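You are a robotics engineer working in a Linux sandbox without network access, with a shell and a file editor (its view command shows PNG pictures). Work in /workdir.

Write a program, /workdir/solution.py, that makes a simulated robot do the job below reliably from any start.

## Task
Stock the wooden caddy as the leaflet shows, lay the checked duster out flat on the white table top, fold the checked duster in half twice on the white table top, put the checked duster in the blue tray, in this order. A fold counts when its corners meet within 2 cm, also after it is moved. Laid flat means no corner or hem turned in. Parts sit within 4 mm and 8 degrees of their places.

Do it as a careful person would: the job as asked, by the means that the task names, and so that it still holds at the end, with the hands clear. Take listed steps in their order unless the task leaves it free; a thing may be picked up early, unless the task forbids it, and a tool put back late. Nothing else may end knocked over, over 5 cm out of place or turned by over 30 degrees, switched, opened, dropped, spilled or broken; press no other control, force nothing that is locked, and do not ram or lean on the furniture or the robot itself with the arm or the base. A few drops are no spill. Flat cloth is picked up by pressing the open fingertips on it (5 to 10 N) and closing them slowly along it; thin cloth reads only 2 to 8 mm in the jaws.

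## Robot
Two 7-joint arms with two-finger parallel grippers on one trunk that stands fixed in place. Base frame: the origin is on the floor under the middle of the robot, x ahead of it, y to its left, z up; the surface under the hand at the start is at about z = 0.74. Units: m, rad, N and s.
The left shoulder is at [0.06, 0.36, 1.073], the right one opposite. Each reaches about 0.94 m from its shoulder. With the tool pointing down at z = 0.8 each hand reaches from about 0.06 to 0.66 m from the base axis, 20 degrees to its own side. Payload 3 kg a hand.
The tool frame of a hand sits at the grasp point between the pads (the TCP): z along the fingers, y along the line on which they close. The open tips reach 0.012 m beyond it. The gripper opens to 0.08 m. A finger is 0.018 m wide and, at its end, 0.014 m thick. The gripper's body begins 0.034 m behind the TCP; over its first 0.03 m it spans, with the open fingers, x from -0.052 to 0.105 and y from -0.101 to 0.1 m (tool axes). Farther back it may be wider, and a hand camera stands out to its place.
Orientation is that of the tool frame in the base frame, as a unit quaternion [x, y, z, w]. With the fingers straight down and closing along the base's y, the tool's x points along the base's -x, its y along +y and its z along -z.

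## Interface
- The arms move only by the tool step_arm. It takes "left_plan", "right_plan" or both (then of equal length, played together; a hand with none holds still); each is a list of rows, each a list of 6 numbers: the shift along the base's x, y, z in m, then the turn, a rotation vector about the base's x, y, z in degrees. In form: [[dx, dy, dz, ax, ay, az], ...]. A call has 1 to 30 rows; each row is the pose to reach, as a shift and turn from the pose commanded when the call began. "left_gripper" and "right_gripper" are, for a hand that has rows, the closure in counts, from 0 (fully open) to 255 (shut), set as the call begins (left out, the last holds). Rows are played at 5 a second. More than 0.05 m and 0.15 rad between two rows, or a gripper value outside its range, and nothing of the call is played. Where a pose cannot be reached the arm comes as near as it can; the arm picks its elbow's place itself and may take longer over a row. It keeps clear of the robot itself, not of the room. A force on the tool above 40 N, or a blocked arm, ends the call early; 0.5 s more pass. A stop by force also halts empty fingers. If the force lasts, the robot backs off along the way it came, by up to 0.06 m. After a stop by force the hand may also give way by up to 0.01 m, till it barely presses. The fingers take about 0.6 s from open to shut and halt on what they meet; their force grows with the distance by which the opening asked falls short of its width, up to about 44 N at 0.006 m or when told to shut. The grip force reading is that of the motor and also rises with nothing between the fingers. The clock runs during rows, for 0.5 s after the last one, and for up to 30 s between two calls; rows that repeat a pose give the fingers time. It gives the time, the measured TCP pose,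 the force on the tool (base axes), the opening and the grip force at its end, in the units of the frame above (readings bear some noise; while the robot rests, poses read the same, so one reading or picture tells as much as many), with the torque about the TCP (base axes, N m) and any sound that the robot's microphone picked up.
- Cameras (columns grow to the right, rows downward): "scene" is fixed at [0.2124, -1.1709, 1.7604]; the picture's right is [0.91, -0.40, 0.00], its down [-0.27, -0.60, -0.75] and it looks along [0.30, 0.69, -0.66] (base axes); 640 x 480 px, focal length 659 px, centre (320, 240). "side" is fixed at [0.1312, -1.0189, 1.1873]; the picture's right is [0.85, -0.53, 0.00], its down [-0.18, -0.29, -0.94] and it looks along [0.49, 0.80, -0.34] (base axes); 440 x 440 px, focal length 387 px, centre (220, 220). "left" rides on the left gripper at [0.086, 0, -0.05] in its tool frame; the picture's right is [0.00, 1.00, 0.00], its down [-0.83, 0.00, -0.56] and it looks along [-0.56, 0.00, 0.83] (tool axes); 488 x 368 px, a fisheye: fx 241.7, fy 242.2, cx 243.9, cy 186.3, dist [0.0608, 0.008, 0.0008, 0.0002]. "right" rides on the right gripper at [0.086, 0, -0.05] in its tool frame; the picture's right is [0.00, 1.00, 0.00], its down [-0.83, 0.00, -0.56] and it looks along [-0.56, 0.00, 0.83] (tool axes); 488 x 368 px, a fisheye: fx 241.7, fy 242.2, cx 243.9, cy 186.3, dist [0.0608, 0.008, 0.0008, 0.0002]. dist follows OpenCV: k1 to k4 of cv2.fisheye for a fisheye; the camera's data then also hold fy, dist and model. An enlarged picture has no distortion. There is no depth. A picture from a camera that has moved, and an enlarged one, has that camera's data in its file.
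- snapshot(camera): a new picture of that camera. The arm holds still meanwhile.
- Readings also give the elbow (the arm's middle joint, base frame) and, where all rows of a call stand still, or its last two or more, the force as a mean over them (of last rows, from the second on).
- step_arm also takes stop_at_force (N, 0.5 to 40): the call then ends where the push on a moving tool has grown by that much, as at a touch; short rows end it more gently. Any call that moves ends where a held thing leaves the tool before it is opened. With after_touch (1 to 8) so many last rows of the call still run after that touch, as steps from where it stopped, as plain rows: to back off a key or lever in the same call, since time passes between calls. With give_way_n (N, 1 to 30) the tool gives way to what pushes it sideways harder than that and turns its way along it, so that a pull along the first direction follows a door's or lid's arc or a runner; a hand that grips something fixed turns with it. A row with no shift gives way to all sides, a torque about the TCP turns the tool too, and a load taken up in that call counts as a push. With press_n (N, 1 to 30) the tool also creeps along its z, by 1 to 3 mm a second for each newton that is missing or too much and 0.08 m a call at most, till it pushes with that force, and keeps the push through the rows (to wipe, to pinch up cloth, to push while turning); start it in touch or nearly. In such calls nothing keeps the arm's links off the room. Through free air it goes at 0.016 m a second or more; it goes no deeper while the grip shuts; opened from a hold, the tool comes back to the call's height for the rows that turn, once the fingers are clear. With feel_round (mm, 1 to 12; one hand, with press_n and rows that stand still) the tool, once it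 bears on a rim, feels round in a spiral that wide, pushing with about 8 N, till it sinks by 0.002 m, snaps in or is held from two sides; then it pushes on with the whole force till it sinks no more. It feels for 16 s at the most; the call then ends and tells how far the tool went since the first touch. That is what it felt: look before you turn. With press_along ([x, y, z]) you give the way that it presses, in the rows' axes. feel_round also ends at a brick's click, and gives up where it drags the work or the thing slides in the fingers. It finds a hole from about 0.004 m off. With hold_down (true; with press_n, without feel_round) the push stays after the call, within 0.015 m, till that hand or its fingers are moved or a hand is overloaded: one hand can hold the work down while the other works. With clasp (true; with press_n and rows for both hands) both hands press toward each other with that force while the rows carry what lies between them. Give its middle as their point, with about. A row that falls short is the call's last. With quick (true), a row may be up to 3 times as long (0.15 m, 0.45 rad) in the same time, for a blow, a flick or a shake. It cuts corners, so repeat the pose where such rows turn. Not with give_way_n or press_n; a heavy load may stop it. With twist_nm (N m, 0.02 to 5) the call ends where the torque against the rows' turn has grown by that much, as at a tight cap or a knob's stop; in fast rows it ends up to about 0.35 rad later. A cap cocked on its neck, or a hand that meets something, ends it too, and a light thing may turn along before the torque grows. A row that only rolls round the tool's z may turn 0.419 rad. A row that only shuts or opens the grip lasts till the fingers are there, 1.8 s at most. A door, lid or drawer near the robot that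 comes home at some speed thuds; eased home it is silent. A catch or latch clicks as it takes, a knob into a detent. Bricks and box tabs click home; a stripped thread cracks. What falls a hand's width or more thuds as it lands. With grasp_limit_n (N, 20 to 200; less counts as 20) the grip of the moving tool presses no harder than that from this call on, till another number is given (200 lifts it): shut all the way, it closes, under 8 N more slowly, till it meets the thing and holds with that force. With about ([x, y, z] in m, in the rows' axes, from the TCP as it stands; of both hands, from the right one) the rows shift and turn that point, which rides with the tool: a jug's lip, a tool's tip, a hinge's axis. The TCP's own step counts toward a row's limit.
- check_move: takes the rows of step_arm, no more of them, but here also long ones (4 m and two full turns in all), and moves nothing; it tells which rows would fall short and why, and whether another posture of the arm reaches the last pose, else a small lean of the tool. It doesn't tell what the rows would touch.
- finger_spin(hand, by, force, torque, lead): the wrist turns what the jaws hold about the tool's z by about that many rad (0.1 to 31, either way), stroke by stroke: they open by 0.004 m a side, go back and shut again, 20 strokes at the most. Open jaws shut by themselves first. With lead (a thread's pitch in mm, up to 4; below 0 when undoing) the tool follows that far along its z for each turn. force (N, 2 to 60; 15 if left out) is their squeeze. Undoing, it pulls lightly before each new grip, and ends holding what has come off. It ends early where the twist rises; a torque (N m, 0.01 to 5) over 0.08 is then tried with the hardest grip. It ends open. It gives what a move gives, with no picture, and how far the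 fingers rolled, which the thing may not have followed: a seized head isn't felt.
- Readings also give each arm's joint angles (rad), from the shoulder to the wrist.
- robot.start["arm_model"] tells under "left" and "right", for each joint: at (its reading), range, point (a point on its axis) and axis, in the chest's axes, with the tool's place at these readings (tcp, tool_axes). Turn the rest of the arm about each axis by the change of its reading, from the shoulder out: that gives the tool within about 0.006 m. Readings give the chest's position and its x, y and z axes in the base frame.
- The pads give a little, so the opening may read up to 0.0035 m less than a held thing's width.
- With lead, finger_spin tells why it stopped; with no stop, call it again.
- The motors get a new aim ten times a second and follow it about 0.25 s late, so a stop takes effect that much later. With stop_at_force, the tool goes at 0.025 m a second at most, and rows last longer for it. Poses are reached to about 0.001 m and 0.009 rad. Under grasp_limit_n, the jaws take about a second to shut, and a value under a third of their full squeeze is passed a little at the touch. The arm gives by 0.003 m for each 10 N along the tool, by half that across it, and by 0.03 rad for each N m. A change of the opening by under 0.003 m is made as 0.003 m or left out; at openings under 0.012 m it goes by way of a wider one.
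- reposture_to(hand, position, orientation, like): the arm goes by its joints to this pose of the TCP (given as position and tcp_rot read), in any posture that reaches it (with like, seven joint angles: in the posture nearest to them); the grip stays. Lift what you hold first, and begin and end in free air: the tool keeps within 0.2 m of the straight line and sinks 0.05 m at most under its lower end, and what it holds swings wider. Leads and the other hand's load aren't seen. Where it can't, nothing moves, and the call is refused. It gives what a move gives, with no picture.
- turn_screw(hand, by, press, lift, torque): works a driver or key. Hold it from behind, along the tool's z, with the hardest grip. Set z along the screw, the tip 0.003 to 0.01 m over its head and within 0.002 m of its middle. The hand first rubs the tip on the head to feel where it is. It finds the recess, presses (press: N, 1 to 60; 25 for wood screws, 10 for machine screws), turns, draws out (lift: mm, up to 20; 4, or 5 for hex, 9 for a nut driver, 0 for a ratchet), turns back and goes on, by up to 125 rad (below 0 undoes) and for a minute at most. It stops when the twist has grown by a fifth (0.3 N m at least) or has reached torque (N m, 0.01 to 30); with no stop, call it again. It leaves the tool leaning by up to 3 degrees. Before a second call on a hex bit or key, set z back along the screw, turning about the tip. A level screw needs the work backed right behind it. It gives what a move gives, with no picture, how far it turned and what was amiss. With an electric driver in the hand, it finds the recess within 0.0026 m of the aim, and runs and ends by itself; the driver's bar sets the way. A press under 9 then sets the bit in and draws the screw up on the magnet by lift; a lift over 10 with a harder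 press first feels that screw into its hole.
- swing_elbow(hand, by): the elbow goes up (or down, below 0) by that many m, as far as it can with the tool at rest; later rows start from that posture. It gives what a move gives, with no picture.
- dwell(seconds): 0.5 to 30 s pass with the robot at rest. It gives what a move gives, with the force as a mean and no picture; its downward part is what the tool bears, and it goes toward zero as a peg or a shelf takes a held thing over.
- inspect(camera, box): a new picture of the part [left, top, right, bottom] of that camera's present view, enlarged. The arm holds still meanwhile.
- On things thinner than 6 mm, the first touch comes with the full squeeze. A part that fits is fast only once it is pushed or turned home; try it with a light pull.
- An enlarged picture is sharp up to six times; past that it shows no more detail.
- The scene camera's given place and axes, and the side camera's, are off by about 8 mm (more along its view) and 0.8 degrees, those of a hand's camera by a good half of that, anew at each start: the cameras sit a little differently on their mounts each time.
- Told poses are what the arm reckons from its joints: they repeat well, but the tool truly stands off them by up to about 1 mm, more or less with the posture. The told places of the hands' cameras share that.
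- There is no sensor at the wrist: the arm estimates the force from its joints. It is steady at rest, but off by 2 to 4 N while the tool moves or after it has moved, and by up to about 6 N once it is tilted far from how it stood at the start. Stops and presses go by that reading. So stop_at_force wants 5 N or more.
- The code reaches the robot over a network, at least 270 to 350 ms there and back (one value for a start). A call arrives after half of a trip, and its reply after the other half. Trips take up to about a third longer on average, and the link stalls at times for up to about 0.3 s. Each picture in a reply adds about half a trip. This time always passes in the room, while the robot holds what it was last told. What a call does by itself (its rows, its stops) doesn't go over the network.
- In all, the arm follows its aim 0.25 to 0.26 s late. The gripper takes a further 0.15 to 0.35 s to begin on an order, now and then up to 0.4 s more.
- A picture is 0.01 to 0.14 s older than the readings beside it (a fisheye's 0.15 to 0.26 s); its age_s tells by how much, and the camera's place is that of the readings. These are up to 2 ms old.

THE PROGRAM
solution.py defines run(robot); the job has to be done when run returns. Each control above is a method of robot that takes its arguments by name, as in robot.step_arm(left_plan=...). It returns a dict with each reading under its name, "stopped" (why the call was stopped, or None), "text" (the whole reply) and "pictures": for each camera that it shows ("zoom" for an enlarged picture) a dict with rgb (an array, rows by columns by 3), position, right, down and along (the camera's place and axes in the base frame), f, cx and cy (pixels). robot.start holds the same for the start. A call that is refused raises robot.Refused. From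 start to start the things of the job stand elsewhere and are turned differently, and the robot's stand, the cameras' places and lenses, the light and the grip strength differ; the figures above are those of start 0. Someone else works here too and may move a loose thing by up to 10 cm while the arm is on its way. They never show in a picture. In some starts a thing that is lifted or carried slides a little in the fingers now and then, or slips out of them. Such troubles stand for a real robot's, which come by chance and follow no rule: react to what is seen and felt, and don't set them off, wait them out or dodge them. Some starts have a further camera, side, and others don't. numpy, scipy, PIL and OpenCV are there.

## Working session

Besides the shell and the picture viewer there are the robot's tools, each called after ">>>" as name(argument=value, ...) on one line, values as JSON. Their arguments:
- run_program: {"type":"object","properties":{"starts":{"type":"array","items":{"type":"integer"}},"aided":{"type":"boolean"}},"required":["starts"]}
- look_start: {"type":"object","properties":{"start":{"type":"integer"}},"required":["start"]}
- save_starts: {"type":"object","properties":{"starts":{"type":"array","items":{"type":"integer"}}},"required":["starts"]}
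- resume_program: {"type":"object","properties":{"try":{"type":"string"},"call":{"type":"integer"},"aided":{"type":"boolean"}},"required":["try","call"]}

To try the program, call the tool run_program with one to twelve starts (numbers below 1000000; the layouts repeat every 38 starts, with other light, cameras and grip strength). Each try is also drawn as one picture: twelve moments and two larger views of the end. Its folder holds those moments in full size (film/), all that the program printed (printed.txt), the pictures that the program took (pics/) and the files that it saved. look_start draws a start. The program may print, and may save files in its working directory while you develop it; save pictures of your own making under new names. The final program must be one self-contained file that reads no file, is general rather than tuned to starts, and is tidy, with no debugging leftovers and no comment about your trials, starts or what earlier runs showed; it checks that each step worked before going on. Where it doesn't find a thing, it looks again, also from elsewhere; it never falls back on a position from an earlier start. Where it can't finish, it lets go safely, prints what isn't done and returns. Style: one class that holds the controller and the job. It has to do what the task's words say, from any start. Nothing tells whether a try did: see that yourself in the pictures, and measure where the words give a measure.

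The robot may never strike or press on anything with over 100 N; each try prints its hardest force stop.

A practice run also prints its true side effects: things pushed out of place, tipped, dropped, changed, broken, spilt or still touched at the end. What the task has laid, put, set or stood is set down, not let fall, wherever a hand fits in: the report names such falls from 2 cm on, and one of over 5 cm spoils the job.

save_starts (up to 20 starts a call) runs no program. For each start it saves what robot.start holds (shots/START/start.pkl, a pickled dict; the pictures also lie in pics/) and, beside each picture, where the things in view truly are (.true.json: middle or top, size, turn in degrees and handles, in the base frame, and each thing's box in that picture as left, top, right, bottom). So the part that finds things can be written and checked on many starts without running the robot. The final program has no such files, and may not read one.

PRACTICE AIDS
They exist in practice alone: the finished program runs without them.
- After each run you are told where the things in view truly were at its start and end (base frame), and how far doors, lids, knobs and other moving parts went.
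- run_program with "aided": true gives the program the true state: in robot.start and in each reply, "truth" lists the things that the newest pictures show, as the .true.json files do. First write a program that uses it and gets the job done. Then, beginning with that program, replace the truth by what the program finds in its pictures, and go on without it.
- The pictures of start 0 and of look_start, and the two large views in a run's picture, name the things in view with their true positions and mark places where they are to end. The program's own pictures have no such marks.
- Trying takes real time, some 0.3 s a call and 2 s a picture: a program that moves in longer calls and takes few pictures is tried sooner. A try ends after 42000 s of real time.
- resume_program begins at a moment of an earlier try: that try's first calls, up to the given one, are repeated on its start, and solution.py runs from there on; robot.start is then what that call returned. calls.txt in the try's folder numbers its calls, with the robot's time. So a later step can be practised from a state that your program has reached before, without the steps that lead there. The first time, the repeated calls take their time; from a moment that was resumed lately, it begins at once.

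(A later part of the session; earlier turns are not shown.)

```bash
cd /workdir && cat src/g_look.py src/j_fold.py
```

```text
    # ------------------------------------------------------------ seeing the duster

    def on_fittings(self, view):
        """The pixels of a view that the stocked caddy and the leaflet take up."""
        return covered(view, [hull_of_block(block(self.caddy, BOARD_HALF, POST_Z))]) | self.on_leaflet(view)

    def duster_outline(self, views):
        """The duster's outline (anticlockwise, a point every 2 mm) in views, and whether the last shows it whole."""
        raster = level_grid(self.table, 0.8, 0.002, TABLE_Z + 0.002)
        layers = []
        for view in views:
            layer = sample(view, raster, np.where(self.on_fittings(view), np.float32("nan"), redness(view["image"])))
            layer[unit(view["frame"][:3, 3] - raster)[..., 2] < 0.55] = np.nan
            layers.append(layer - np.nanpercentile(layer[within(self.table, TABLE_HALF, raster) & (layer > -0.1)], 35))
        red = np.fmin.reduce(layers)
        checks = cv2.morphologyEx(np.uint8(red > 0.09), cv2.MORPH_OPEN, disc(1))
        border = largest_patch(checks, 12)
        if len(border[0]) < 130:
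            return None, False
        return evenly(raster[border][:, :2], 0.002), not ndimage.maximum_filter(np.isnan(layers[-1]), 11)[border].any()

    @staticmethod
    def sharpen(view, outline):
        """An outline drawn anew from an enlarged view, in which even the cream checks are warmer than the table."""
        raster = level_grid(outline.mean(0), 0.36, 0.0015, TABLE_Z + 0.002)
        red, green, blue = np.moveaxis(np.log(sample(view, raster, cv2.GaussianBlur(view["image"], (0, 0), 1.2)) + 8), -1, 0)
        inside = cv2.fillPoly(np.zeros(red.shape, np.uint8), [np.int32((outline - raster[0, 0, :2]) / 0.0015)], 1)
        near, tones = cv2.dilate(inside, disc(13)) > 0, np.nan_to_num(np.dstack([red - blue, -green]))
        tones -= np.median(tones[~near & (red > 4.4)], 0)
        bare = np.float32(~near & (np.abs(tones) < [0.08, 0.4]).all(-1))[..., None].repeat(2, -1)
        tones -= cv2.GaussianBlur(tones * bare, (0, 0), 12) / (cv2.GaussianBlur(bare, (0, 0), 12) + 1e-3)
        warmth, shade = np.moveaxis(tones, -1, 0)
        warm = warmth > np.maximum(0.3 * cv2.dilate(warmth, disc(3)), np.maximum(0.35 * shade, 0.035))
        cloth = cv2.morphologyEx(np.uint8(np.where(np.isnan(red), inside, near & warm)), cv2.MORPH_OPEN, disc(1))
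        cloth = np.uint8(ndimage.binary_propagation(cloth & inside, mask=cloth))
        return evenly(raster[largest_patch(cloth, 8)][:, :2], 0.002)

    def see_duster(self, aside=0.0):
        """The duster's outline, seen from above where it last lay or, failing that, sought over the whole table.

        aside turns the camera, for a second opinion.
        """
        views, outline = [], None
        for turn, beyond in ((0.0, 0.04), (0.0, 0.07), (-0.8, 0.04), (0.8, 0.0), (-1.4, 0.07)):
            yaw = self.table[2] + turn + aside
            view = self.look_at(self.duster + beyond * heading(yaw), 0.47, slant=0.15 + 2 * beyond, yaw=yaw)
            views += [] if view is None else [view]
            outline, whole = self.duster_outline(views) if views else (None, False)
            if outline is None:
                outline, whole = self.duster_outline(self.survey(0.05 * turn))[0], False
            if outline is not None:
                self.duster = (outline.min(0) + outline.max(0)) / 2
            if whole:
                views = [self.enlarge(view, at_height(self.duster, TABLE_Z), length(outline - self.duster).max() + 0.02)]
                outline = self.sharpen(views[0], outline)
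                break
        if outline is None:
            raise RuntimeError("the duster was not found")
        self.note_duster(views, outline)
        self.duster_view = views[-1]
        return outline
    # ------------------------------------------------------------ folding

    @staticmethod
    def ridge_grip(left, right):
        """The hold and the grip of two hands that pinch up one ridge at two spots."""
        ahead = unit(leftward(right - left))
        return (np.array([*(left + right) / 2, bearing(ahead), PINCH_Z + 0.007]),
                {hand: np.array([0.0, SIDE[hand] * length(left - right) / 2, np.pi / 2]) for hand in HANDS})

    def see_edge(self, outline):
        """Correct the table's place by where the last view of the duster shows its near edge."""
        widths = to_local(self.table, self.duster)[1] + np.arange(-0.3, 0.3, 0.005)
        points = at_height(grid([-TABLE_HALF[0]], widths), 0.0)
        points = points[length(to_base(self.table, points[:, :2])[:, None] - outline).min(1) > 0.015]
        pose, share = fit_edges(self.duster_view, np.stack([points, points + [0, 0.001, 0]], 1),
                                upright(at_height(self.table, TABLE_Z), self.table[2]), [0.01, 0, 0, 0, 0, 0.01], (9, 5, 3))
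        print("  edge", to_local(self.table, pose[:2, 3])[0], bearing(pose[:2, 0]) - self.table[2], share)
        if share > 0.5:
            self.table = np.array([*pose[:2, 3], bearing(pose[:2, 0])])

    def see_sheet(self, half, facing=0.0, slack=0.015):
        """The duster's corners, anticlockwise from the far left one as one faces a yaw.

        It must be a neat sheet of these half sides, give or take slack.
        """
        for aside in (0.0, 0.4, -0.4):
            outline = self.see_duster(aside)
            self.see_edge(outline)
            corners = corners_of(outline, half)
            excess = length(corners - np.roll(corners, -1, 0)) - np.tile(2 * half, 2)
            print("  excess", excess * 1000)
            if np.abs(excess - 0.003).max() < slack:
                return np.roll(corners, 2 * ((corners[0] - corners[1]) @ heading(facing) < 0), 0)
        raise RuntimeError("its corners are not where they belong")

    def plan_shove(self, start, goal, half):
        """Plan to press on a sheet and slide it from one place to another, on a bow that keeps it off other things.

        One hand turns the folded duster; a larger sheet takes both.
        """
        turn, (along, across) = wrap(goal[2] - start[2]), np.maximum(half - 0.05, 0.085)
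        shares = np.linspace(0, 1, 2 + int(abs(turn) / 0.2))[:, None]
        bows = grid([0.0, -0.06, -0.12], [0.0, -0.06, 0.06, -0.12, 0.12, -0.2], [0.0])[:, None]
        ways = (start + shares * [*(goal - start)[:2], turn]
                + to_base([0, 0, self.table[2]], bows + [half[1], 0, 0]) * np.sqrt(shares - shares ** 2))
        room = self.free_room(to_base(ways[:, 1:, None], along_sides(rectangle(half))), 1).min((1, 2))
        pairs = [[(back * along, side * across, np.pi / 2) for side in (1, -1)] for back in (-1, -0.6, -0.3, 0) if abs(turn) < 0.4]
        pairs += [[(share * along, 0, 0), (-other * along, 0, 0)] for share, other in grid([1, 0.6], [1, 0.6])]
        grips = [dict(zip(HANDS, np.array(pair[::way]))) for pair in pairs for way in (1, -1)]
        if half.max() < DUSTER_HALF[1]:
            grips = [{hand: np.array([0, 0, yaw])} for yaw in (0.0, 0.7, -0.7) for hand in HANDS]
        options = []
        for (rank, grip), (places, cost) in itertools.product(enumerate(grips), zip(ways, length(bows[:, 0]) - 8 * room.clip(None, 0.03))):
            tracks = tracks_of(grip, np.c_[places, np.full(len(places), PINCH_Z + 0.009)])
            stretch = max(length(track[:, :2] - self.arms[hand]["points"][0, :2]).max() for hand, track in tracks.items())
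            if len(grip) == 1 or (tracks["left"] - tracks["right"])[:, 1].mean() > 0:
                options.append((0.1 * rank + cost + 4 * max(stretch - 0.79, 0), tracks))
        plans = (self.plan_pinches(tracks, FULL_OPEN, pressed=range(len(shares)))
                 for _, tracks in sorted(options, key=lambda option: option[0]))
        return next(filter(None, plans), None)

    def hook_places(self, corners):
        """The places on the table's edge at which the two hands take the near side of a sheet."""
        return self.on_table([-TABLE_HALF[0]], to_local(self.table, corners[1:3])[:, 1] + [-HOOK_INSET, HOOK_INSET], [0.0])

    def plan_hook(self, corners, tracks, draw=0.0, rise=0.0):
        """Plan to hook up the near side of a sheet, higher by rise if it is thick, draw it out and follow tracks."""
        choices = {hand: [] for hand in HANDS}
        for hand, place in zip(HANDS, self.hook_places(corners)):
            for yaw, lean in grid([-np.pi / 2, np.pi / 2], np.arange(-3, 4) * 0.2):
                slant = HOOK_TILT * heading(place[2]) + lean * heading(place[2] + yaw)
                hook = [tool_pose(at_height(to_base(place, [depth, 0.0]), TABLE_Z + rise + up), place[2] + yaw, slant)
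                        for depth, up in (*HOOK_TRACK, HOOK_TRACK[-1] - [draw, 0])]
                carry = [self.reaching(hand, row[[0, 1, 3]], row[2] + yaw, lean) for row in tracks[hand]]
                choices[hand].append((2 * abs(lean) + 4 * lean ** 2, hook + carry))
        return self.plan(choices, FULL_OPEN, 0.0, swings=(0.0, -0.5, 0.5, -1.0, 1.0, -1.4, 1.4))

    def plan_fold(self, corners, stagger=0.0):
        """Plan to hook up a sheet's near hem at the table's edge, carry it over and lay it on the far one.

        If the far hem is hard to reach, the hands first draw the sheet a way off the table.
        """
        along, aside = (to_local(self.table, corners[::3]) - to_local(self.table, corners[1:3])).mean(0)
        excess = length(corners[::3] - [self.arms[hand]["points"][0, :2] for hand in HANDS]).max() - FOLD_REACH
        for draw in dict.fromkeys(np.clip([excess, max(excess, 0.0) + 0.04, max(excess, 0.0) + 0.08, 1.0, 0.0], 0.0, 0.35 * along)):
            tracks = {}
            for hand, place, far in zip(HANDS, self.hook_places(corners), corners[::3]):
                way = np.array([to_local(place, far)[0] - HOOK_DEPTH, aside + stagger])
                tracks[hand] = np.array([[*to_base(place, share * way + [more - draw, 0.0]), place[2], PINCH_Z + up] for share, more, up in (
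                    (0, 0.04, 0.035), (0.5, 0.0, 0.5 * way[0] + 0.003), (1, -0.03, 0.04), (1, 0.0, 0.01), (1, 0.035, 0.011), (1, 0.035, HOVER))])
            plan = self.plan_hook(corners, tracks, draw)
            if plan:
                self.draw = draw
                return plan
        return None

    def fold_spot(self, half):
        """A place for a sheet of these half sides, its near hem just over the table's edge, at which the hands can fold it."""
        middle, spots = max(to_local(self.table, self.work_spot(clear=0.36))[1], -0.15), {}
        for place in self.on_table([half[0] - OVERHANG - TABLE_HALF[0]], middle + SIDESTEPS, [0.0]):
            corners = to_base(place, rectangle(half))
            plan = self.free_room(along_sides(corners), 1).min() > 0.02 and self.plan_fold(corners)
            if plan:
                spots[self.cost_of(plan)] = place
                if min(spots) < 1.6:
                    break
        if not spots:
            raise RuntimeError("there is no place at which the hands can fold it")
        return spots[min(spots)]

    def line_up(self, half, goal, turn=0.0):
        """Slide the duster, a sheet of these half sides, till its near hem lies just over the table's edge. Gives its corners.

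        turn tells about how far it has to be turned for that.
        """
        facing = goal[2] - turn
        for attempt in range(7):
            corners = self.see_sheet(half, facing)
            misses = to_local(goal, corners[1:3])[:, 0] + half[0]
            print("  overhangs", (OVERHANG - misses) * 1000)
            if np.abs(misses).max() < 0.002 + 0.0003 * attempt and length(corners.mean(0) - goal[:2]) < 0.015:
                return corners
            facing = bearing(leftward(corners[2] - corners[1]))
            start = to_base([*corners[1:3].mean(0), facing], [half[0], 0.0, facing])
            facing += self.slide(self.cheapest([self.plan_shove(start, goal, half)]), FULL_OPEN)
            self.duster = goal[:2]
        raise RuntimeError("it would not lie along the table's edge")

    def drift(self, corners, drawn):
        """The pose by which a sheet's far end has strayed, as the hands see it, from where a level shift would take it."""
        place = np.array([*corners[::3].mean(0), self.table[2]])
        spots = at_height(grid(np.arange(-0.09, 0.035, 0.006), np.arange(-0.19, 0.19, 0.006)), TABLE_Z + 0.004)
        before = np.clip(redness(sample(self.duster_view, to_base(place, spots))), 0, 0.6)
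        layers = [(view, np.where(self.on_fittings(view), np.float32("nan"), np.clip(redness(view["image"]), 0, 0.6)))
                  for view in map(self.look, HANDS)]

        def likeness(places, _):
            now = [sample(view, to_base(places[:, None], spots), layer) for view, layer in layers]
            return np.nansum((np.array(now) - 0.2) * (before - np.nanmean(before)), 0)

        place[:2] += drawn
        offsets = np.linspace(-0.04, 0.04, 11)
        found, marks = best_place(likeness, place + grid(offsets, offsets, np.linspace(-0.15, 0.15, 7)), 0.008, 0.0005, 0.16)
        print("  drift", to_local(place, found) * 1000, round(found[2] - place[2], 3), marks.mean() / np.nanvar(before))
        return upright(at_height(found, 0.0), found[2]) @ np.linalg.inv(upright(at_height(place, 0.0), place[2]))

    def take_hem(self, half, goal, planner, thickness):
        """Line a sheet up at a goal, lift its near hem with the outer fingers and shut the jaws on at least that thickness.

        planner gives the plan for the sheet's corners. Returns both.
        """
        for farther in (0.0, 0.002, 0.004):
            corners = self.line_up(half, to_base(goal, [-farther, 0.0, goal[2]]), 0.7)
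            plan = self.cheapest([planner(corners)])
            self.take_up(plan)
            self.note_fold("start", plan)
            self.follow(plan, 0, 2, 0.015, opening=FULL_OPEN)
            self.follow(plan, 2, 5, 0.004)
            for k, opening in enumerate(np.linspace(FULL_OPEN, 0.0, 5)[1:], 5):
                self.follow(plan, k, k + 1, 0.003, opening=opening, grasp_limit_n=200)
            self.note_fold("shut", plan)
            if min(map(self.opening, HANDS)) > thickness:
                return corners, plan
            print("Trouble hook missed")
            self.set_jaws(plan, 0.03)
            self.nudge(dict.fromkeys(plan, -0.035 * heading(self.table[2])), exact=False)
            self.withdraw(plan)
        raise RuntimeError("its hem could not be taken")

    def leave_hem(self, plan):
        """Open the jaws and draw the lower fingers out from under a hem, as the end of a plan has it."""
        self.note_fold("over", plan)
        self.set_jaws(plan, 0.03)
        self.follow(plan, -2, -1, 0.01, exact=False)
        self.withdraw(plan)

    def fold(self, half, thickness, stagger=0.0):
        """Fold the duster, a sheet of these half sides and at least this thickness, across its length."""
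        goal = self.fold_spot(half)
        corners, plan = self.take_hem(half, goal, lambda seen: self.plan_fold(seen, stagger), thickness)
        self.folded = True
        self.follow(plan, 9, 10, 0.01)
        self.note_fold("drawn", plan)
        self.follow(plan, 10, 12, 0.012)
        drift = self.drift(corners, (plan["left"]["path"][9] - plan["left"]["path"][8])[:2, 3])
        for way in plan.values():
            way["path"] = list(drift @ way["path"])
        self.note_fold("apex", plan)
        self.follow(plan, 11, -2, 0.012, exact=False)
        self.duster = np.mean([self.aim[hand][:2, 3] for hand in HANDS], 0) - 0.4 * half[0] * heading(goal[2])
        self.leave_hem(plan)

    def check_folds(self, slack):
        """The corners of the twice folded duster, whose outline and stripes must show that its layers lie square."""
        corners = self.see_sheet(QUARTER_HALF, slack=0.0085 + slack)
        ends = 0.4 * (corners + np.roll(corners, 1, 0)) + 0.2 * corners.mean(0)
        print("  weave", [abs(stripes_along(self.duster_view, *ends[k::2])) for k in range(2)])
        if min(abs(stripes_along(self.duster_view, *ends[k::2])) for k in range(2)) < 0.8 - 40 * slack:
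            raise RuntimeError("its layers lie askew")
        return corners

    # ------------------------------------------------------------ the tray

    def plan_drag(self, goal):
        """Plan to take the tray by one of its walls and draw it to a place."""
        start, self.tray = self.tray, None
        rows = np.array([[*place, TABLE_Z + TRAY_HEIGHT - 0.008]
                         for place in (start, (*goal[:2], start[2] + wrap(2 * (goal[2] - start[2])) / 2))])
        plans = [self.plan_pinches(tracks_of({hand: np.array([*heading(way) * (TRAY_HALF - 0.002), way + np.pi / 2])},
                                             rows), 0.04, pressed=())
                 for hand in HANDS for way in np.arange(0, 4, 1 + within(start, TRAY_HALF, self.duster)) * np.pi / 2]
        self.tray = start
        return self.cheapest(plans)

    def see_tray(self):
        """Find the tray anew, from close by or, failing that, over the whole table."""
        view = self.look_at(self.tray, 0.36, slant=0.15)
        if not (view is not None and self.find_tray([view]) or self.find_tray(self.survey())):
            raise RuntimeError("the tray was not found")

    def drag_tray(self, goal):
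        """Draw the tray over the table to a place, and see that it stands there."""
        for _ in range(4):
            if length(self.tray[:2] - goal[:2]) < 0.015 and abs(wrap(2 * (self.tray[2] - goal[2]))) < 0.2:
                return
            plan = self.plan_drag(goal)
            self.take_up(plan)
            self.move({hand: [way["path"][0], shifted(way["path"][1], 0.03)] for hand, way in plan.items()}, opening=0.04)
            if not self.follow(plan, 1, 2, 0.005, stop_at_force=8):
                self.set_jaws(plan, 0.0, grasp_limit_n=200)
                self.follow(plan, 2, 3, 0.02)
                self.tray = goal
            self.let_go(plan, 0.04)
            self.see_tray()
        raise RuntimeError("the tray would not go to its place")

    def plan_stow(self, corners, tray):
        """Plan to hook up the folded duster by its hems, carry it hanging and trail it out in a tray."""
        places, yaw = self.hook_places(corners), self.table[2]
        start, end = places.mean(0), [*tray[:2], yaw + wrap(2 * (tray[2] - yaw)) / 2]
        rows = [[*to_base(place, [ahead, 0.0, place[2]]), PINCH_Z + up] for place, ahead, up in (
            (start, 0.03, 0.04), (start, 0.09, 0.12), (start, 0.11, 0.19), (end, 0.11, 0.19), (end, 0.11, 0.155),
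            (end, 0.005, 0.048), (end, -0.045, 0.015), (end, -0.08, 0.016), (end, -0.08, HOVER))]
        grip = {hand: np.r_[to_local(start, place), 0.0] for hand, place in zip(HANDS, places)}
        now, self.tray = self.tray, tray
        plan = self.plan_hook(corners, tracks_of(grip, np.array(rows)), rise=0.003)
        self.tray = now
        return plan

    def stow_spots(self):
        """Places side by side for the folded duster and the tray, at which the hands can put the one in the other."""
        middle = to_local(self.table, self.work_spot(0.12, 0.28))[1]
        for along in middle + SIDESTEPS:
            place = self.on_table([QUARTER_HALF[0] - OVERHANG - 0.001 - TABLE_HALF[0]], [along], [0.0])[0]
            corners = to_base(place, rectangle(QUARTER_HALF))
            for tray in self.on_table([TRAY_HALF[0] + 0.01 - TABLE_HALF[0]], [along - 0.25], [0.0, -0.15]):
                if min(side_gap(thing, along_sides(corners)).min() for thing in self.caddy_obstacles(None)) > 0.02 and self.plan_stow(corners, tray):
                    return place, tray
        raise RuntimeError("the hands cannot reach into the tray")

    def stow(self):
        """Turn the folded duster's hems to the table's edge, draw the tray up beside it and put it in."""
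        goal, tray = self.stow_spots()
        self.line_up(QUARTER_HALF, goal, np.pi)
        self.drag_tray(tray)
        print("READY")
        _, plan = self.take_hem(QUARTER_HALF, goal, lambda seen: self.plan_stow(seen, self.tray), FOURFOLD)
        self.follow(plan, 10, 13, 0.012)
        self.note_fold("hang", plan)
        self.follow(plan, 13, 14, 0.02, settle=5)
        self.check_hold(plan)
        self.follow(plan, 14, -2, 0.012)
        self.duster = self.tray[:2]
        self.leave_hem(plan)
```

```bash
cd /workdir && cat src/h_cloth.py src/i_flat.py
```

```text
    # ------------------------------------------------------------ handling cloth

    def free_room(self, points, overhang=0.0):
        """How far points lie from the things on the table and from its edge, which they may pass by overhang."""
        raster = level_grid(self.table, 0.85, 0.005, TABLE_Z)[..., :2]
        things = [block(self.tray, TRAY_HALF, TABLE_Z), *self.obstacles()]
        room = np.min([(TABLE_HALF + overhang - np.abs(to_local(self.table, raster))).min(-1),
                       *(side_gap(thing, raster) for thing in things)], 0)
        cells = np.moveaxis((points - raster[0, 0]) / 0.005, -1, 0)[::-1]
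        return ndimage.map_coordinates(room, cells, order=1, cval=-1)

    def work_spot(self, left=0.0, clear=0.42):
        """The middle of the room for the duster: before the robot or to the left of that, but clear of the caddy."""
        along = min(to_local(self.table, [0.55, left])[1], to_local(self.table, self.caddy)[1] - clear)
        return to_base(self.table, [-0.18, along])

    def reaching(self, hand, position, yaw, lean):
        """A tool pose that leans toward yaw by lean, tilted outward or inward as far as the arm needs."""
        shoulder = self.arms[hand]["points"][0]
        for tilt in np.arange(0.0, 0.9, 0.06) * np.sign(length(position[:2] - shoulder[:2]) - 0.45):
            pose = tool_pose(position, yaw, lean * heading(yaw) + tilt * unit(position[:2] - shoulder[:2]))
            hub, fingers = transform(pose, [0, 0, -0.207]) - shoulder, pose[:3, 2]
            if 0.23 < length(hub - 0.088 * unit(hub - fingers * (hub @ fingers))) < 0.695:
                break
        return pose

    def plan_pinches(self, tracks, opening, leaning=np.inf, pressed=(0,)):
        """Plan for hands to come down on the first place of their tracks, follow them and rise from the last.

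        A track's rows are x, y, yaw and z; the jaws close across the yaw. A hand may lean in the first rows.
        In the pressed rows its fingertips are level, and its arm is stretched far enough to press gently.
        """
        choices = {}
        for hand, track in tracks.items():
            if pressed and length(track[0, :2] - self.arms[hand]["points"][0, :2]) < PRESS_REACH:
                return None
            choices[hand] = []
            for flip, lean in grid([0.0, np.pi], [0.0, 0.2, -0.2, 0.4, -0.4, 0.6]):
                path = [self.reaching(hand, row[[0, 1, 3]], row[2] + flip, lean * (k < leaning)) for k, row in enumerate(track)]
                path = [shifted(pose, 0.035 * abs(pose[2, 1])) for pose in path]
                for k in pressed:
                    path[k] = tool_pose(track[k, [0, 1, 3]], track[k, 2] + flip, lean * heading(track[k, 2] + flip))
                choices[hand].append((2 * abs(lean) + 20 * abs(path[0][2, 1]),
                                      [shifted(path[0], HOVER), *path, shifted(path[-1], HOVER)]))
        return self.plan(choices, opening, 0.005)

    def follow(self, plan, first, last, step, **options):
        """Take the hands through a stretch of their planned paths."""
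        return self.move({hand: way["path"][first:last] for hand, way in plan.items()}, step, **options)

    def nudge(self, shifts, step=0.01, **options):
        """Shift hands, each by its own level vector and, if a third number is given, upward."""
        return self.move({hand: [shifted(self.aim[hand], sum(shift[2:]), shift)] for hand, shift in shifts.items()},
                         step, **options)

    def bear_down(self, hands):
        """Feel gently for the cloth and press the fingertips on it. Returns whether all hands found it.

        Fingers chatter where they press hard on thin cloth, and jam on the bare table, so they keep just off that.
        """
        shifts = {}
        for hand in hands:
            self.nudge({hand: (0, 0, -0.012)}, 0.0015, stop_at_force=5)
            *slopes, height = np.abs(self.pose(hand)[2])
            thickness = height - np.dot(slopes, [0.009, self.opening(hand) / 2, 0.012]) - TABLE_Z
            shifts[hand] = (0, 0, 0.0008 if thickness < 0.0007 else -min(0.0008 + 0.35 * thickness, 0.003))
        self.nudge(shifts, settle=2)
        if max(shifts.values())[2] > 0: print("Trouble bare")
        return all(up < 0 for _, _, up in shifts.values())

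    def ease_off(self, hands):
        """Take the push off the fingertips."""
        self.nudge(dict.fromkeys(hands, (0, 0, 0.009)), 0.02, settle=2)
        self.aim.update({hand: self.pose(hand) for hand in hands})

    def slide(self, plan, opening):
        """Press the fingertips on the duster and slide it slowly as planned, or as far as it goes easily. Gives its turn."""
        self.come_down(plan, opening)
        if self.bear_down(plan):
            if self.move({hand: [shifted(pose, self.aim[hand][2, 3] - pose[2, 3]) for pose in way["path"][2:-1]]
                       for hand, way in plan.items()}, 0.005, stop_at_force=25): print("Trouble slide stopped")
        self.ease_off(plan)
        self.withdraw(plan)
        return next(turn_between(way["path"][1], self.aim[hand])[2] for hand, way in plan.items())

    def come_down(self, plan, opening):
        """Bring the open fingers down to the first place of a plan."""
        self.take_up(plan)
        self.move({hand: [way["path"][0], *(shifted(way["path"][1], up) for up in (0.014, 0.005, 0.0))]
                   for hand, way in plan.items()}, 0.025, opening=opening)

    def pinch(self, plan, opening):
        """Pinch up cloth where a plan comes down."""
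        self.come_down(plan, opening)
        self.bear_down(plan)
        if self.set_jaws(plan, 0.0, grasp_limit_n=200, stop_at_force=30):
            self.set_jaws(plan, 0.0)
        self.ease_off(plan)
        self.check_hold(plan)

    def check_hold(self, hands):
        """Make sure that hands have cloth in their jaws."""
        if min(map(self.opening, hands)) < THINNEST:
            raise RuntimeError("it is not in the fingers")

    def withdraw(self, hands):
        """Raise hands off the cloth, and a little apart if they are two."""
        middle = np.mean([self.aim[hand][:2, 3] for hand in hands], 0)
        self.move({hand: [shifted(self.aim[hand], 0.7 * HOVER),
                          shifted(self.aim[hand], HOVER, 0.025 * unit(self.aim[hand][:2, 3] - middle))] for hand in hands}, 0.025, exact=False)

    def let_go(self, hands, opening):
        """Open the jaws and rise."""
        self.set_jaws(hands, opening)
        self.move({hand: [shifted(self.aim[hand], HOVER)] for hand in hands}, 0.025, exact=False)

    def put_down(self):
        """After a mishap, bring what the hands still hold well over the table, lower it and let go."""
        hands = [hand for hand in HANDS if self.opening(hand) < 0.02 or self.aim[hand][2, 3] < CARRY_Z]
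        if any(THINNEST < self.opening(hand) < 0.02 for hand in hands):
            spots = np.array([self.aim[hand][:3, 3] for hand in hands])
            inward = max(0.2 - TABLE_HALF[0] - to_local(self.table, spots)[:, 0].max(), 0) * heading(self.table[2])
            low = PINCH_Z + 0.03 if self.free_room(spots[:, :2] + inward, 0.2).min() > 0.1 else CARRY_Z
            sink = max(spots[:, 2].min() - low, -0.01)
            with suppress(RuntimeError):
                self.move({hand: [shifted(self.aim[hand], 0.01), *(shifted(self.aim[hand], up, inward) for up in (0.01, -sink))]
                           for hand in hands}, 0.025)
        for hand in hands:
            with suppress(RuntimeError):
                self.let_go([hand], TIP_SPAN)

    def lay_track(self, hold, end, hang, kind, heights):
        """Rows of x, y, yaw and z along which cloth is lifted at hold and drawn out flat to end.

        Either its tail is set on the table, or all of it is lowered before the table and drawn "in" over the edge.
        heights tell how far it rises straight up, how high it is drawn along and how high that ends.
        """
        rise, low, last = heights
        if kind == "in":
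            edge = to_local(self.table, end)[0] + TABLE_HALF[0]
            slope = [(edge + 0.05, hang + 0.015), (edge + 0.05, low + 0.02), (edge, low), (0.05, low)]
        else:
            landed = (hang - 0.065, hang - 0.035) if kind == "out" else (0.6 * hang + 0.7 * DRAG, 0.7 * hang)
            slope = [(hang + DRAG, hang + 0.015), landed, (0.13, 0.11), (0.06, 0.05)]
        aloft = hold + (to_base(end, [-slope[0][0], 0.0, end[2]]) - hold) * [[0.0] * 3, [0.25, 0.25, 0.6], [0.6, 0.6, 1.0]]
        return np.array([*([*place, PINCH_Z + up + 0.015] for place, up in zip(aloft, (rise, (rise + 2 * hang) / 3, hang))),
                         *([*to_base(end, [-back, 0.0, end[2]]), PINCH_Z + up] for back, up in (*slope, (0.005, low), (0.0, last)))])

    def lay_ends(self, grip, hang, width, kind, goal):
        """The places to which a grip may draw cloth, and how ill each suits for room, reach and its goal.

        It is drawn "in" over the table's edge, "out" till its leading hem has passed the edge, or just "on" the table.
        """
        depth, spares, yaws = {"in": (hang + EDGE_GAP, np.arange(-0.03, 0.14, 0.01), [0]),
                               "out": (-0.015, np.zeros(1), [180]),
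                               "on": (0.04, np.arange(0.0, 0.5, 0.02), range(-180, 180, 10))}[kind]
        ends = self.on_table(depth + spares - TABLE_HALF[0], np.arange(-0.6, 0.6, 0.02), np.radians(yaws))
        cloth = grid(np.linspace(-hang - DRAG - 0.1 * (kind == "out"), 0.03, 8), np.linspace(-0.5, 0.5, 7) * width)
        room = self.free_room(to_base(ends[:, None], cloth), kind != "on").reshape(-1, 8, 7)
        costs = 2 * np.exp(-room[:, 1:].min((1, 2)) / 0.025) + 3 * length(to_base(ends, [-0.45 * hang, 0.0]) - goal)
        spares = to_local(self.table, ends)[:, 0] + TABLE_HALF[0] - depth
        costs += np.exp(-room.min((1, 2)) / 0.03) * (kind != "in") + np.maximum(5 * spares, -15 * spares) * (kind != "on")
        for (hand, pinch), (back, least, most) in itertools.product(grip.items(), (
                (0.0, 0.25, 0.815), (hang - INSET, 0.42, 0.9), (hang + DRAG, 0.25, 0.9))):
            arm = to_base(ends, pinch[:2] - [back, 0]) - self.arms[hand]["points"][0, :2]
            costs += 30 * ((length(arm) - 0.7).clip(0) ** 2 + (least - length(arm)).clip(0) + (length(arm) > most))
            if len(grip) == 2:
                askew = wrap(ends[:, 2] + bearing(pinch[:2]) - bearing(arm))
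                costs += 100 * (0.12 + 0.2 * back - SIDE[hand] * 2 * length(pinch[:2]) * askew).clip(0) ** 2
        return ends, costs

    def plan_lay(self, grips, hang, width, opening, heights, goal=None):
        """Plan to lift cloth and draw it out flat where there is most room. Gives the cost, the plan and its end.

        grips are the (hold, grip, kinds) to choose from: the hold (x, y, yaw, z) faces the way the cloth is to be
        drawn, the grip gives each hand's pinch (x, y, yaw) in its frame, and kinds tells what each kind of lay costs.
        """
        options = []
        for hold, grip, kinds in grips:
            start = self.plan_pinches(tracks_of(grip, hold[None]), opening)
            for kind in kinds if start else ():
                ends, costs = self.lay_ends(grip, hang, width, kind, self.work_spot() if goal is None else goal)
                facing = bearing(grip["left"][:2]) - np.pi / 2 if len(grip) == 2 else -hold[2]
                turns = wrap(ends[:, 2] + facing) - wrap(hold[2] + facing)
                costs += kinds[kind] + 0.15 * np.abs(turns) + self.cost_of(start)
                for _ in range(6 if kind == "on" else 3):
                    best = costs.argmin()
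                    end = np.r_[ends[best, :2], hold[2] + turns[best]]
                    tracks = tracks_of(grip, np.vstack([hold, self.lay_track(hold[:3], end, hang, kind, heights)]))
                    options += [(costs[best], end, tracks, np.inf, kind), (costs[best] + 2, end, tracks, 3, kind)]
                    costs[length(ends[:, :2] - ends[best, :2]) + 0.15 * np.abs(turns - turns[best]) < 0.055] = np.inf
        for cost, end, tracks, leaning, kind in sorted(options, key=lambda option: option[0])[:20]:
            plan = cost < 25 and self.plan_pinches(tracks, opening, leaning)
            if plan:
                print("  lay", round(cost, 2), *tracks, end, kind, leaning, round(self.cost_of(plan), 1))
                return cost, plan, end
        raise RuntimeError("the hands cannot lay it out")

    # ------------------------------------------------------------ laying the duster flat

    def trail(self, tips, span):
        """Lift the duster by one tip (or, at need, its middle), so that it untwists, and trail it out on the table."""
        places = [(to_base(tip[:3], [-0.04, 0.0, tip[2]]), 0.7 * rank) for rank, tip in enumerate(tips[:3])]
        grips = [(np.array([*place, PINCH_Z + 0.01]), {hand: np.zeros(3)}, {"on": cost})
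                 for place, cost in (*places, ([*self.duster, np.pi / 2], 8.0)) for hand in HANDS]
        _, plan, end = self.plan_lay(grips, LONGEST_HANG, 0.14, span, (LONGEST_HANG, 0.05, 0.02))
        print("  act tr")
        self.pinch(plan, span)
        self.follow(plan, 2, 6, 0.03, settle=6)
        self.follow(plan, 6, -1, 0.025)
        self.duster = to_base(end, [-0.2, 0.0])
        self.let_go(plan, TIP_SPAN)

    def plan_spread(self, hold, span):
        """Plan to lay the duster out from a hold. A whole hem is let go beyond the edge, where it cannot turn in."""
        grips = []
        for way, back in itertools.product((1, -1), (False, True)):
            place, grip = self.ridge_grip(*hold.spots[::way])
            if back:
                place[2], grip = wrap(place[2] + np.pi), {hand: -pinch for hand, pinch in grip.items()}
            grips.append((place, grip, {"out": 0.0, "in": 5.0, "on": 7.0} if hold.opened else {"in": 0.0, "on": 2.0}))
        width = max(length(hold.spots[0] - hold.spots[1]) + 2 * INSET, 2 * DUSTER_HALF[1])
        return self.plan_lay(grips, hold.hang, width, span, (0.08, 0.04, 0.012))

    def pull_taut(self, plan, station, end):
        """Draw the hands apart till the cloth between them is taut, and widen the rest of their plan to match."""
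        across = unit(self.aim["left"][:2, 3] - self.aim["right"][:2, 3])
        shifts = {}
        for hand in HANDS:
            arm = self.aim[hand][:2, 3] - self.arms[hand]["points"][0, :2]
            shifts[hand] = 0.06 * SIDE[hand] * across
            shifts[hand] *= length(arm + shifts[hand]) < max(0.72, length(arm) + 0.005)
        if self.nudge(shifts, 0.005, stop_at_force=5):
            self.nudge({hand: -0.006 * SIDE[hand] * across for hand in HANDS})
        self.check_hold(HANDS)
        print("  taut %.3f" % length(self.aim["left"][:2, 3] - self.aim["right"][:2, 3]))
        balls, choices = self.gripper_balls(TIP_SPAN), []
        for aside in np.arange(-0.08, 0.09, 0.02):
            paths = {hand: [shifted(pose, 0.0, (self.aim[hand] - way["path"][station])[:2, 3] + aside * leftward(heading(end[2])))
                            for pose in way["path"]] for hand, way in plan.items()}
            centres = np.array([transform(pose, balls[:, :3]) for path in paths.values() for pose in path[station:]])
            choices.append((min((gap(self.obstacles(), centres) - balls[:, 3]).min(), 0.01) - 0.01 * abs(aside), paths))
        for hand, path in max(choices, key=lambda choice: choice[0])[1].items():
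            plan[hand]["path"] = path

    def spread(self, hold, plan, end, span):
        """Lift the duster with both hands as planned, pull it taut between them and draw it out on the table."""
        print("  act %s%.1f" % ("W" if hold.opened else "H", hold.merit), end)
        self.pinch(plan, span)
        self.follow(plan, 2, 6, 0.03, settle=2)
        self.pull_taut(plan, 5, end)
        self.note_hang()
        self.follow(plan, 6, -3, 0.025)
        self.follow(plan, -3, -1, 0.01)
        self.duster = to_base(end, [-hold.hang / 2, 0.0])
        self.let_go(plan, TIP_SPAN)

    def plan_slide(self, outline):
        """If the duster hangs open over the table's edge, a plan to press on its far corners and slide it in."""
        depths, widths = (to_local(self.table, outline) + [TABLE_HALF[0], 0.0]).T
        across = widths[depths > 0.6 * depths.max()]
        if depths.min() > 0.006 or depths.max() < 0.13 or np.ptp(across) < 0.29:
            return None
        for back in (0.06, 0.04, 0.1, 0.14):
            tracks, full = {}, 2 * DUSTER_HALF[int(np.ptp(across) > 0.36)]
            for hand, side in SIDE.items():
                along = (across.min() + across.max()) / 2 + side * max(np.ptp(across) / 2 - 0.05, 0.115)
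                depth = depths[np.abs(widths - along) < 0.01].max()
                shift = np.clip(full + EDGE_GAP - depth, 0.02, 0.13)
                rows = np.array([[0.0, 0.0, 0.0], [shift, 0.003 * side, 0.0]]) + [depth - back - TABLE_HALF[0], along, self.table[2]]
                tracks[hand] = np.c_[to_base(self.table, rows), [PINCH_Z + 0.008] * 2]
            inset = min(length(outline - track[0, :2]).min() for track in tracks.values())
            plan = inset > 0.025 and self.plan_pinches(tracks, SLIDE_SPAN, pressed=(0, 1))
            if plan and self.free_room(outline + shift * heading(self.table[2]), 1).min() > 0.005:
                return plan
        return None

    def open_up(self, outline, marks, held, misses, chance):
        """Lift the duster and lay it down more open. What hung free the last time is better than the spots held.

        chance tells how much of the choice is left to the dice. After misses the jaws open wider, a little aside.
        """
        def doubt(spots):
            return sum(length(spots - spot).min() < 0.07 for spot in held) ** 2 + chance * self.dice.random()

        best, most, span = None, 0.3, RETRY_SPANS[misses % len(RETRY_SPANS)]
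        aside = self.dice.uniform(-0.006, 0.006, (2, 2)) * min(misses, 2)
        holds = [hold._replace(merit=hold.merit - 0.16 * (doubt(hold.spots) - chance / 2), spots=hold.spots + aside)
                 for hold in holds_of(self.duster_view, outline, marks, self.table) if not self.folded]
        print("  holds", *["%.2f%s" % (hold.merit, "W" * int(hold.opened)) for hold in holds])
        for hold in sorted(holds, key=lambda hold: -hold.merit):
            if hold.merit > most + 0.1:
                with suppress(RuntimeError):
                    cost, *how = self.plan_spread(hold, span)
                    if hold.merit - 0.08 * cost > most:
                        best, most = (hold, *how), hold.merit - 0.08 * cost
        if best is not None:
            self.spread(*best, span)
        else:
            tips = sorted(tips_of(outline), key=lambda tip: tip[3] + doubt(tip[:2]) - 10 * length(tip[:2] - self.duster))
            self.trail(tips, FULL_OPEN if self.folded else span)
        self.folded = False

    def lay_flat(self):
        """Open the duster up till it lies flat."""
        held, misses, slides = [], 0, 0
        for attempt in range(self.rounds):
            outline = self.see_duster()
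            marks, inward = hem_marks(self.duster_view, outline), slides < 3 and self.plan_slide(outline)
            slides = slides + 1 if inward else 0
            if not inward and lies_flat(outline, marks, 0.0005 * max(attempt - 8, 0)):
                print("  flat True")
                return
            try:
                if inward:
                    print("  act sl")
                    self.slide(inward, SLIDE_SPAN)
                else:
                    self.open_up(outline, marks, held, misses, 2 * misses + min(0.04 * attempt ** 2, 8))
                held, misses = [pose[:2, 3] for pose in self.aim.values() if pose[2, 3] < CARRY_Z + HOVER and not inward], 0
            except RuntimeError as trouble:
                print(f"Trouble in laying the duster out: {trouble}")
                self.put_down()
                misses += 1
        raise RuntimeError("it would not lie flat")
```

```bash
cd /workdir && cat src/f_stock.py
```

```text
    # ------------------------------------------------------------ stocking the caddy

    def plan_handling(self, hand, held, parts, spins, without=None, gaps=(0.0,), squeeze=0.0):
        """Plan the way straight down from carrying height to where a part rests as one of parts.

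        held is the part's pose in the tool frame, spins are the turns about its axis to choose from.
        Where the hand does not fit, the way may end short by one of gaps, or pass low things closer by squeeze.
        Ways that were blocked cost more.
        """
        choices = []
        for part in parts:
            lift = max(CARRY_Z - hull_of(part, 0.0)[:, 2].min(), 0.05)
            for spin, short in grid(spins, gaps):
                low = pose_of(part) @ upright((0, 0, 0), spin) @ np.linalg.inv(held)
                if low[2, 2] < -0.5:
                    blocked = sum((np.abs(low - pose) < [0.3, 0.3, 0.3, 0.03]).all() for pose in self.blocked)
                    choices.append((150 * short + 3 * abs(low[2, 1]) + 3 * blocked,
                                    [shifted(low, up) for up in (lift, short + 0.03, short)]))
        obstacles = np.array([block(self.table, TABLE_HALF, TABLE_Z - 0.001), *self.obstacles(without)])
        obstacles[(TABLE_Z < obstacles[:, 6]) & (obstacles[:, 6] < CARRY_Z), 5:] -= squeeze
        return self.plan({hand: choices}, 2 * part.shape.radius + JAW_PLAY, 0.002, obstacles) if choices else None

    def plan_seating(self, hand, held, step):
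        """Plan the way of a held part down into its seat."""
        gaps = (0.0, 0.006, 0.011, 0.015) if step.shape is ROLL else (0.0, 0.005)
        return self.plan_handling(hand, held, [step._replace(spot=to_base(self.caddy, step.spot))], SPINS, gaps=gaps)

    def plan_standing(self, hand, held, step):
        """Plan the way of a held part down to stand on a free spot."""
        return self.plan_handling(hand, held, [step._replace(spot=self.free_spot())], SPINS, gaps=(0.0, 0.017))

    def plan_laying(self, hand, held, step):
        """Plan the way of a held part down to lie on a free spot, end on to the table's edge."""
        middle = self.free_spot() + [0, 0, step.shape.radius]
        parts = [step._replace(spot=middle - axis * step.shape.height / 2, axis=axis)
                 for axis in circle([0, 0, 0], 1, 24) if axis[:2] @ heading(self.table[2]) < -0.9]
        return self.plan_handling(hand, held, parts, (0.0, np.pi))

    def free_spot(self):
        """A spot of the table with room about it, in easy reach of both hands."""
        spots = self.on_table(np.arange(-0.26, 0.1, 0.02), np.arange(-0.5, 0.6, 0.02), [0.0])[:, :2]
        inland = 0.7 * (TABLE_HALF - np.abs(to_local(self.table, spots))).min(1)
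        room = np.min([inland, *(side_gap(obstacle, spots) for obstacle in self.obstacles())], 0)
        strain = sum(np.maximum(np.abs(length(spots - self.arms[hand]["points"][0, :2]) - 0.55) - 0.1, 0) for hand in HANDS)
        return at_height(spots[np.argmax(np.minimum(room, 0.15) - 0.3 * strain)], TABLE_Z)

    def plan_pick(self, part, step):
        """Plan to take a part so that it can be seated or, failing that, be set down for a better grip.

        Gives the plan, the part's pose in the tool frame, and the planner for putting it down.
        """
        shape, grips = part.shape, []
        if stands(part):
            ends = (self.plan_seating, self.plan_standing)
            for lean in (0.0, 0.25, -0.25, 0.38, 0.5, -0.5, 0.62, -0.62, 0.75):
                grips.append((2 * abs(lean), tool_pose([0, 0, shape.grip], 0.0, (lean, 0.0))))
            for lean in np.outer([0.32, 0.44, 0.56, 0.69, 0.8, 0.87], [1, -1]).ravel():
                grips.append((2 + 2 * abs(lean), tool_pose([-0.006 * lean, 0, shape.grip + 0.002], 0.0, (lean, 0.0))))
        else:
            ends = (self.plan_standing, self.plan_laying)
            for lean in np.outer([0.0, 0.3, 0.6, 0.7, 0.8, 1.57, 2.35, 2.45, 2.55], [1, -1]).ravel()[1:]:
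                along = shape.height / 2 + 0.6 * np.cos(lean) * (shape.grip - shape.height / 2)
                grips.append((abs(abs(lean) - np.arccos(np.clip(part.axis[2], -1, 1))),
                              tool_pose([0, 0, along], 0.0, (lean, 0.0))))
        versions = [part, flipped(part)] if shape.bore and not stands(part) else [part]
        for squeeze, end in itertools.product((0.0, 0.003, 0.006), ends):
            best, least = None, np.inf
            for (cost, grip), hand in itertools.product(grips, HANDS):
                cost, held = cost + length(part.spot[:2] - self.arms[hand]["points"][0, :2]), np.linalg.inv(grip)
                pick = cost < least and self.plan_handling(hand, held, versions, SPINS, without=part, squeeze=squeeze)
                put = pick and end(hand, held, step)
                if put and cost + pick[hand]["cost"] + put[hand]["cost"] < least:
                    best, least = (pick, held, end), cost + pick[hand]["cost"] + put[hand]["cost"]
            if best:
                return best
        raise RuntimeError("no hand can get at it")

    def locate(self, step, mishap):
        """A loose part of the sort that a step needs. After a mishap it is sought about that spot first."""
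        known = [part for part in self.loose if part[:2] == step[:2]]
        if known and mishap is None:
            return min(known, key=lambda part: (stands(part), length(part.spot - self.free_spot())))
        for offset in (None, 0.0, 0.06, -0.06) if mishap is not None else (0.0, 0.06, -0.06):
            if offset is None:
                views = [view for view in [self.look_at(mishap, 0.3, slant=0.2)] if view is not None]
                for view in views:
                    self.follow_caddy(view)
            else:
                views = self.survey(offset)
                self.take_stock(views)
                self.loose = [part for part in self.loose if part[:2] != step[:2]]
            for spot in self.stray_spots(views, step.colour) if views else ():
                part = self.examine(step, spot, 0.5 if offset else 0.65)
                if part is not None:
                    self.loose = [other for other in self.loose if length(middle_of(other) - middle_of(part)) > 0.03]
                    self.loose.append(part)
                    self.find_parts(views)
                    return part
        raise RuntimeError("it was not found")

    def holds(self, hand, shape):
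        """Whether the jaws stand as wide as a part."""
        return abs(self.opening(hand) - 2 * shape.radius + 0.003) < 0.0065

    def pick_part(self, part, plan, held, sure=False):
        """Take up a part as planned. Gives its pose in the tool frame, or None if it seems to have been moved."""
        (hand, way), = plan.items()
        self.take_up(plan)
        if not sure:
            self.find_parts([self.look(hand)])
        shifts = [now.spot - part.spot for now in self.loose if now[:2] == part[:2]]
        if not shifts or length(shifts).min() > 0.005:
            return None
        top, near, low = (shifted(pose, level=min(shifts, key=length)) for pose in way["path"])
        self.move({hand: [top, near]}, opening=2 * part.shape.radius + JAW_PLAY)
        self.loose = [other for other in self.loose if length(middle_of(other) - middle_of(part)) > 0.012]
        if self.move({hand: [low]}, step=0.005, stop_at_force=8) and self.aim[hand][2, 3] > low[2, 3] + 0.004:
            self.blocked.append(low)
            raise RuntimeError("the fingers met something on the way down")
        self.set_jaws([hand], 0.0, grasp_limit_n=30)
        if not self.holds(hand, part.shape):
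            self.release(hand, part.shape)
            raise RuntimeError("the fingers did not close on it")
        held = np.linalg.inv(self.pose(hand)) @ low @ held
        held[1, 3] = 0.0
        shell = [circle([0, 0, up], part.shape.radius - 0.007, 8) for up in (0.007, part.shape.height - 0.007)]
        self.load[hand] = np.insert(transform(held, np.vstack(shell)), 3, 0.009, 1)
        self.move({hand: [near, top]}, step=0.025)
        return held

    def follow_caddy(self, view):
        """The caddy's exact pose in a view that shows it, also if it has been moved; else None."""
        pose = self.fit_caddy(view)
        if pose is None:
            nearby = self.caddy + grid(*[np.arange(-0.12, 0.13, 0.015)] * 2, np.arange(-0.75, 0.8, 0.15))
            pose = self.fit_caddy(view) if self.find_caddy([view], nearby) else None
        return pose

    def held_pose(self, view, shape, held):
        """The pose of a held part in the tool frame, as the camera of that hand sees it; it may have slid."""
        whole, expected = dict(view, image=view["whole"]), view["tool"] @ held
        steady, share = self.fit_part(whole, shape, expected, (0.002, 0.002, 0, 0, 0, 0))
        slid, slid_share = self.fit_part(whole, shape, expected, (0.004, 0.002, 0.004, 0, 0.1, 0), (14, 10, 6, 4, 2))
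        print("  held", (np.linalg.inv(expected) @ steady)[:2, 3] * 1000, round(share, 2), (np.linalg.inv(expected) @ slid)[:3, 3] * 1000, np.degrees(slid[:2, 2]), round(slid_share, 2))
        return np.linalg.inv(view["tool"]) @ (slid if slid_share > max(share + 0.25, 0.55) else steady)

    def insert(self, hand, held, seat, mouth, short):
        """Lower a held part through the mouth of its seat, feeling for it if need be. Tells whether it went in."""
        for _ in range(3):
            miss = at_height(seat, mouth + 0.004) - (self.pose(hand) @ held)[:3, 3]
            if length(miss[:2]) < 0.001 and abs(miss[2]) < 0.003:
                break
            self.move({hand: [shifted(self.aim[hand], up, miss) for up in (0.0, miss[2])]}, 0.025, settle=1)
        for again in (False, True):
            if again and (self.pose(hand) @ held)[2, 3] > mouth - 0.003:
                self.move({hand: [self.aim[hand]]}, settle=2, press_n=8, feel_round=4, press_along=[0, 0, -1])
            sink = (self.pose(hand) @ held)[2, 3] - seat[2] - short
            self.move({hand: [shifted(self.aim[hand], -sink)]}, 0.005, stop_at_force=7 + 7 * again)
            print("  left", ((self.pose(hand) @ held)[:3, 3] - seat) * 1000, short)
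            if (self.pose(hand) @ held)[2, 3] < seat[2] + short + 0.005:
                return True
        return False

    def carry(self, hand, shape, plan):
        """Carry a held part to the start of a plan."""
        if plan is None:
            raise RuntimeError("the hand cannot put it there")
        self.take_up(plan)
        if not self.holds(hand, shape):
            raise RuntimeError("it slipped from the fingers")

    def seat_part(self, hand, held, step):
        """Set a held part in its seat, let go, and see that it sits there."""
        for attempt in range(4):
            plan, planned = self.plan_seating(hand, held, step), to_base(self.caddy, step.spot)
            self.carry(hand, step.shape, plan)
            view, before = self.look(hand), held
            self.note_held(view, held, step)
            caddy, held = self.follow_caddy(view), self.held_pose(view, step.shape, held)
            if caddy is None and attempt % 2 == 0:
                self.take_stock(self.survey())
                continue
            caddy = upright([*self.caddy[:2], 0.0], self.caddy[2]) if caddy is None else caddy
            if length(transform(caddy, step.spot) - planned) < 0.008 and length(turn_between(before, held)) < 0.07:
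                top, _, low = plan[hand]["path"]
                short = max((low @ before)[2, 3] - step.spot[2], 0.0)
                if self.insert(hand, held, transform(caddy, step.spot), step.shape.mouth, short):
                    break
                self.move({hand: [shifted(self.aim[hand], top[2, 3] - self.aim[hand][2, 3])]}, 0.02)
        else:
            raise RuntimeError("it would not go into its seat")
        self.release(hand, step.shape)
        if not self.sits(self.look(hand), step):
            raise RuntimeError("it does not sit in its place")

    def sits(self, view, step):
        """Whether a view shows the top of a step's part just where it belongs."""
        self.fit_caddy(view)
        shape, seat = step.shape, upright(to_base(self.caddy, step.spot))
        strokes = np.vstack([rim([0, 0, shape.height], radius) for radius in (shape.radius, shape.bore) if radius])
        pose, share = fit_edges(view, strokes, seat, (0.002, 0.002, 0, 0, 0, 0))
        face = transform(pose, circle([0, 0, shape.height], shape.radius - 0.004))
        filled = np.nan_to_num(sample(view, face, tint(view["whole"], step.colour))).mean()
        print("  sits", (pose - seat)[:2, 3] * 1000, share, filled)
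        return (share > 0.28 or shape is ROLL) and filled > 0.25 and length((pose - seat)[:2, 3]) < 0.0035

    def set_down(self, hand, held, step, planner):
        """Set a held part down on the table, where the planner finds room."""
        plan = planner(hand, held, step)
        self.carry(hand, step.shape, plan)
        _, near, low = plan[hand]["path"]
        self.move({hand: [near, shifted(low, 0.012)]}, 0.025)
        self.move({hand: [shifted(low, -0.002)]}, 0.004, stop_at_force=6)
        self.release(hand, step.shape)
        rest = low @ held
        self.loose.append(step._replace(spot=rest[:3, 3], axis=rest[:3, 2]))

    def release(self, hand, shape):
        """Let go of a part and rise clear of it."""
        self.set_jaws([hand], 2 * shape.radius + JAW_PLAY)
        self.load[hand] = np.empty((0, 4))
        self.rise(hand)

    def rise(self, hand):
        """Take a hand straight up till it is over all the things on the table."""
        if self.aim[hand][2, 3] < CARRY_Z + 0.03:
            self.move({hand: [shifted(self.aim[hand], CARRY_Z + 0.04 - self.aim[hand][2, 3])]}, 0.03)

    def stock_part(self, step):
        """Bring a part into its seat: regrip it where need be, and seek it again after a mishap."""
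        mishap, doubted = None, np.zeros(3)
        for _ in range(12):
            part, hand = self.locate(step, mishap), None
            if part.axis[2] > 0.99 and length(part.spot - to_base(self.caddy, step.spot)) < 0.004:
                self.loose = [other for other in self.loose if other is not part]
                break
            plan, held, end = self.plan_pick(part, step)
            (hand,), mishap = plan, None
            print("  plan", hand, end.__name__, np.degrees(np.arccos(-held[2, 2])))
            try:
                held = self.pick_part(part, plan, held, sure=length(part.spot - doubted) < 0.005)
                if held is None:
                    doubted = part.spot
                    self.loose = [other for other in self.loose if length(other.spot - part.spot) > 0.003]
                    mishap = part.spot if self.missing(*step[:2]) > 0 else None
                elif step.shape is POT and stands(part) and self.opening(hand) < 2 * POT.rims[0][0] + 0.0005:
                    self.turn_over(hand, part)
                elif end == self.plan_seating:
                    self.seat_part(hand, held, step)
                    break
                else:
                    self.set_down(hand, held, step, end)
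            except RuntimeError as trouble:
                print(f"Trouble with the {step.colour} {step.shape.name}: {trouble}")
                self.note_trouble(step)
                if len(self.load[hand]) and self.holds(hand, step.shape):
                    self.rise(hand)
                    self.set_down(hand, held, step, self.plan_standing if end == self.plan_seating else end)
                else:
                    self.load[hand], mishap = np.empty((0, 4)), self.aim[hand][:3, 3]
                    self.rise(hand)
                    self.set_jaws([hand], FULL_OPEN)
        else:
            raise RuntimeError("it kept going astray")
        self.seated.append(step)

    def turn_over(self, hand, part):
        """Put back a pot whose slim end has shown that it stands on its lid, so that it can be turned."""
        self.move({hand: [shifted(self.aim[hand], TABLE_Z + POT.grip + 0.012 - self.aim[hand][2, 3])]}, 0.025)
        self.move({hand: [shifted(self.aim[hand], -0.014)]}, 0.004, stop_at_force=6)
        self.release(hand, POT)
        self.loose.append(flipped(part))
```

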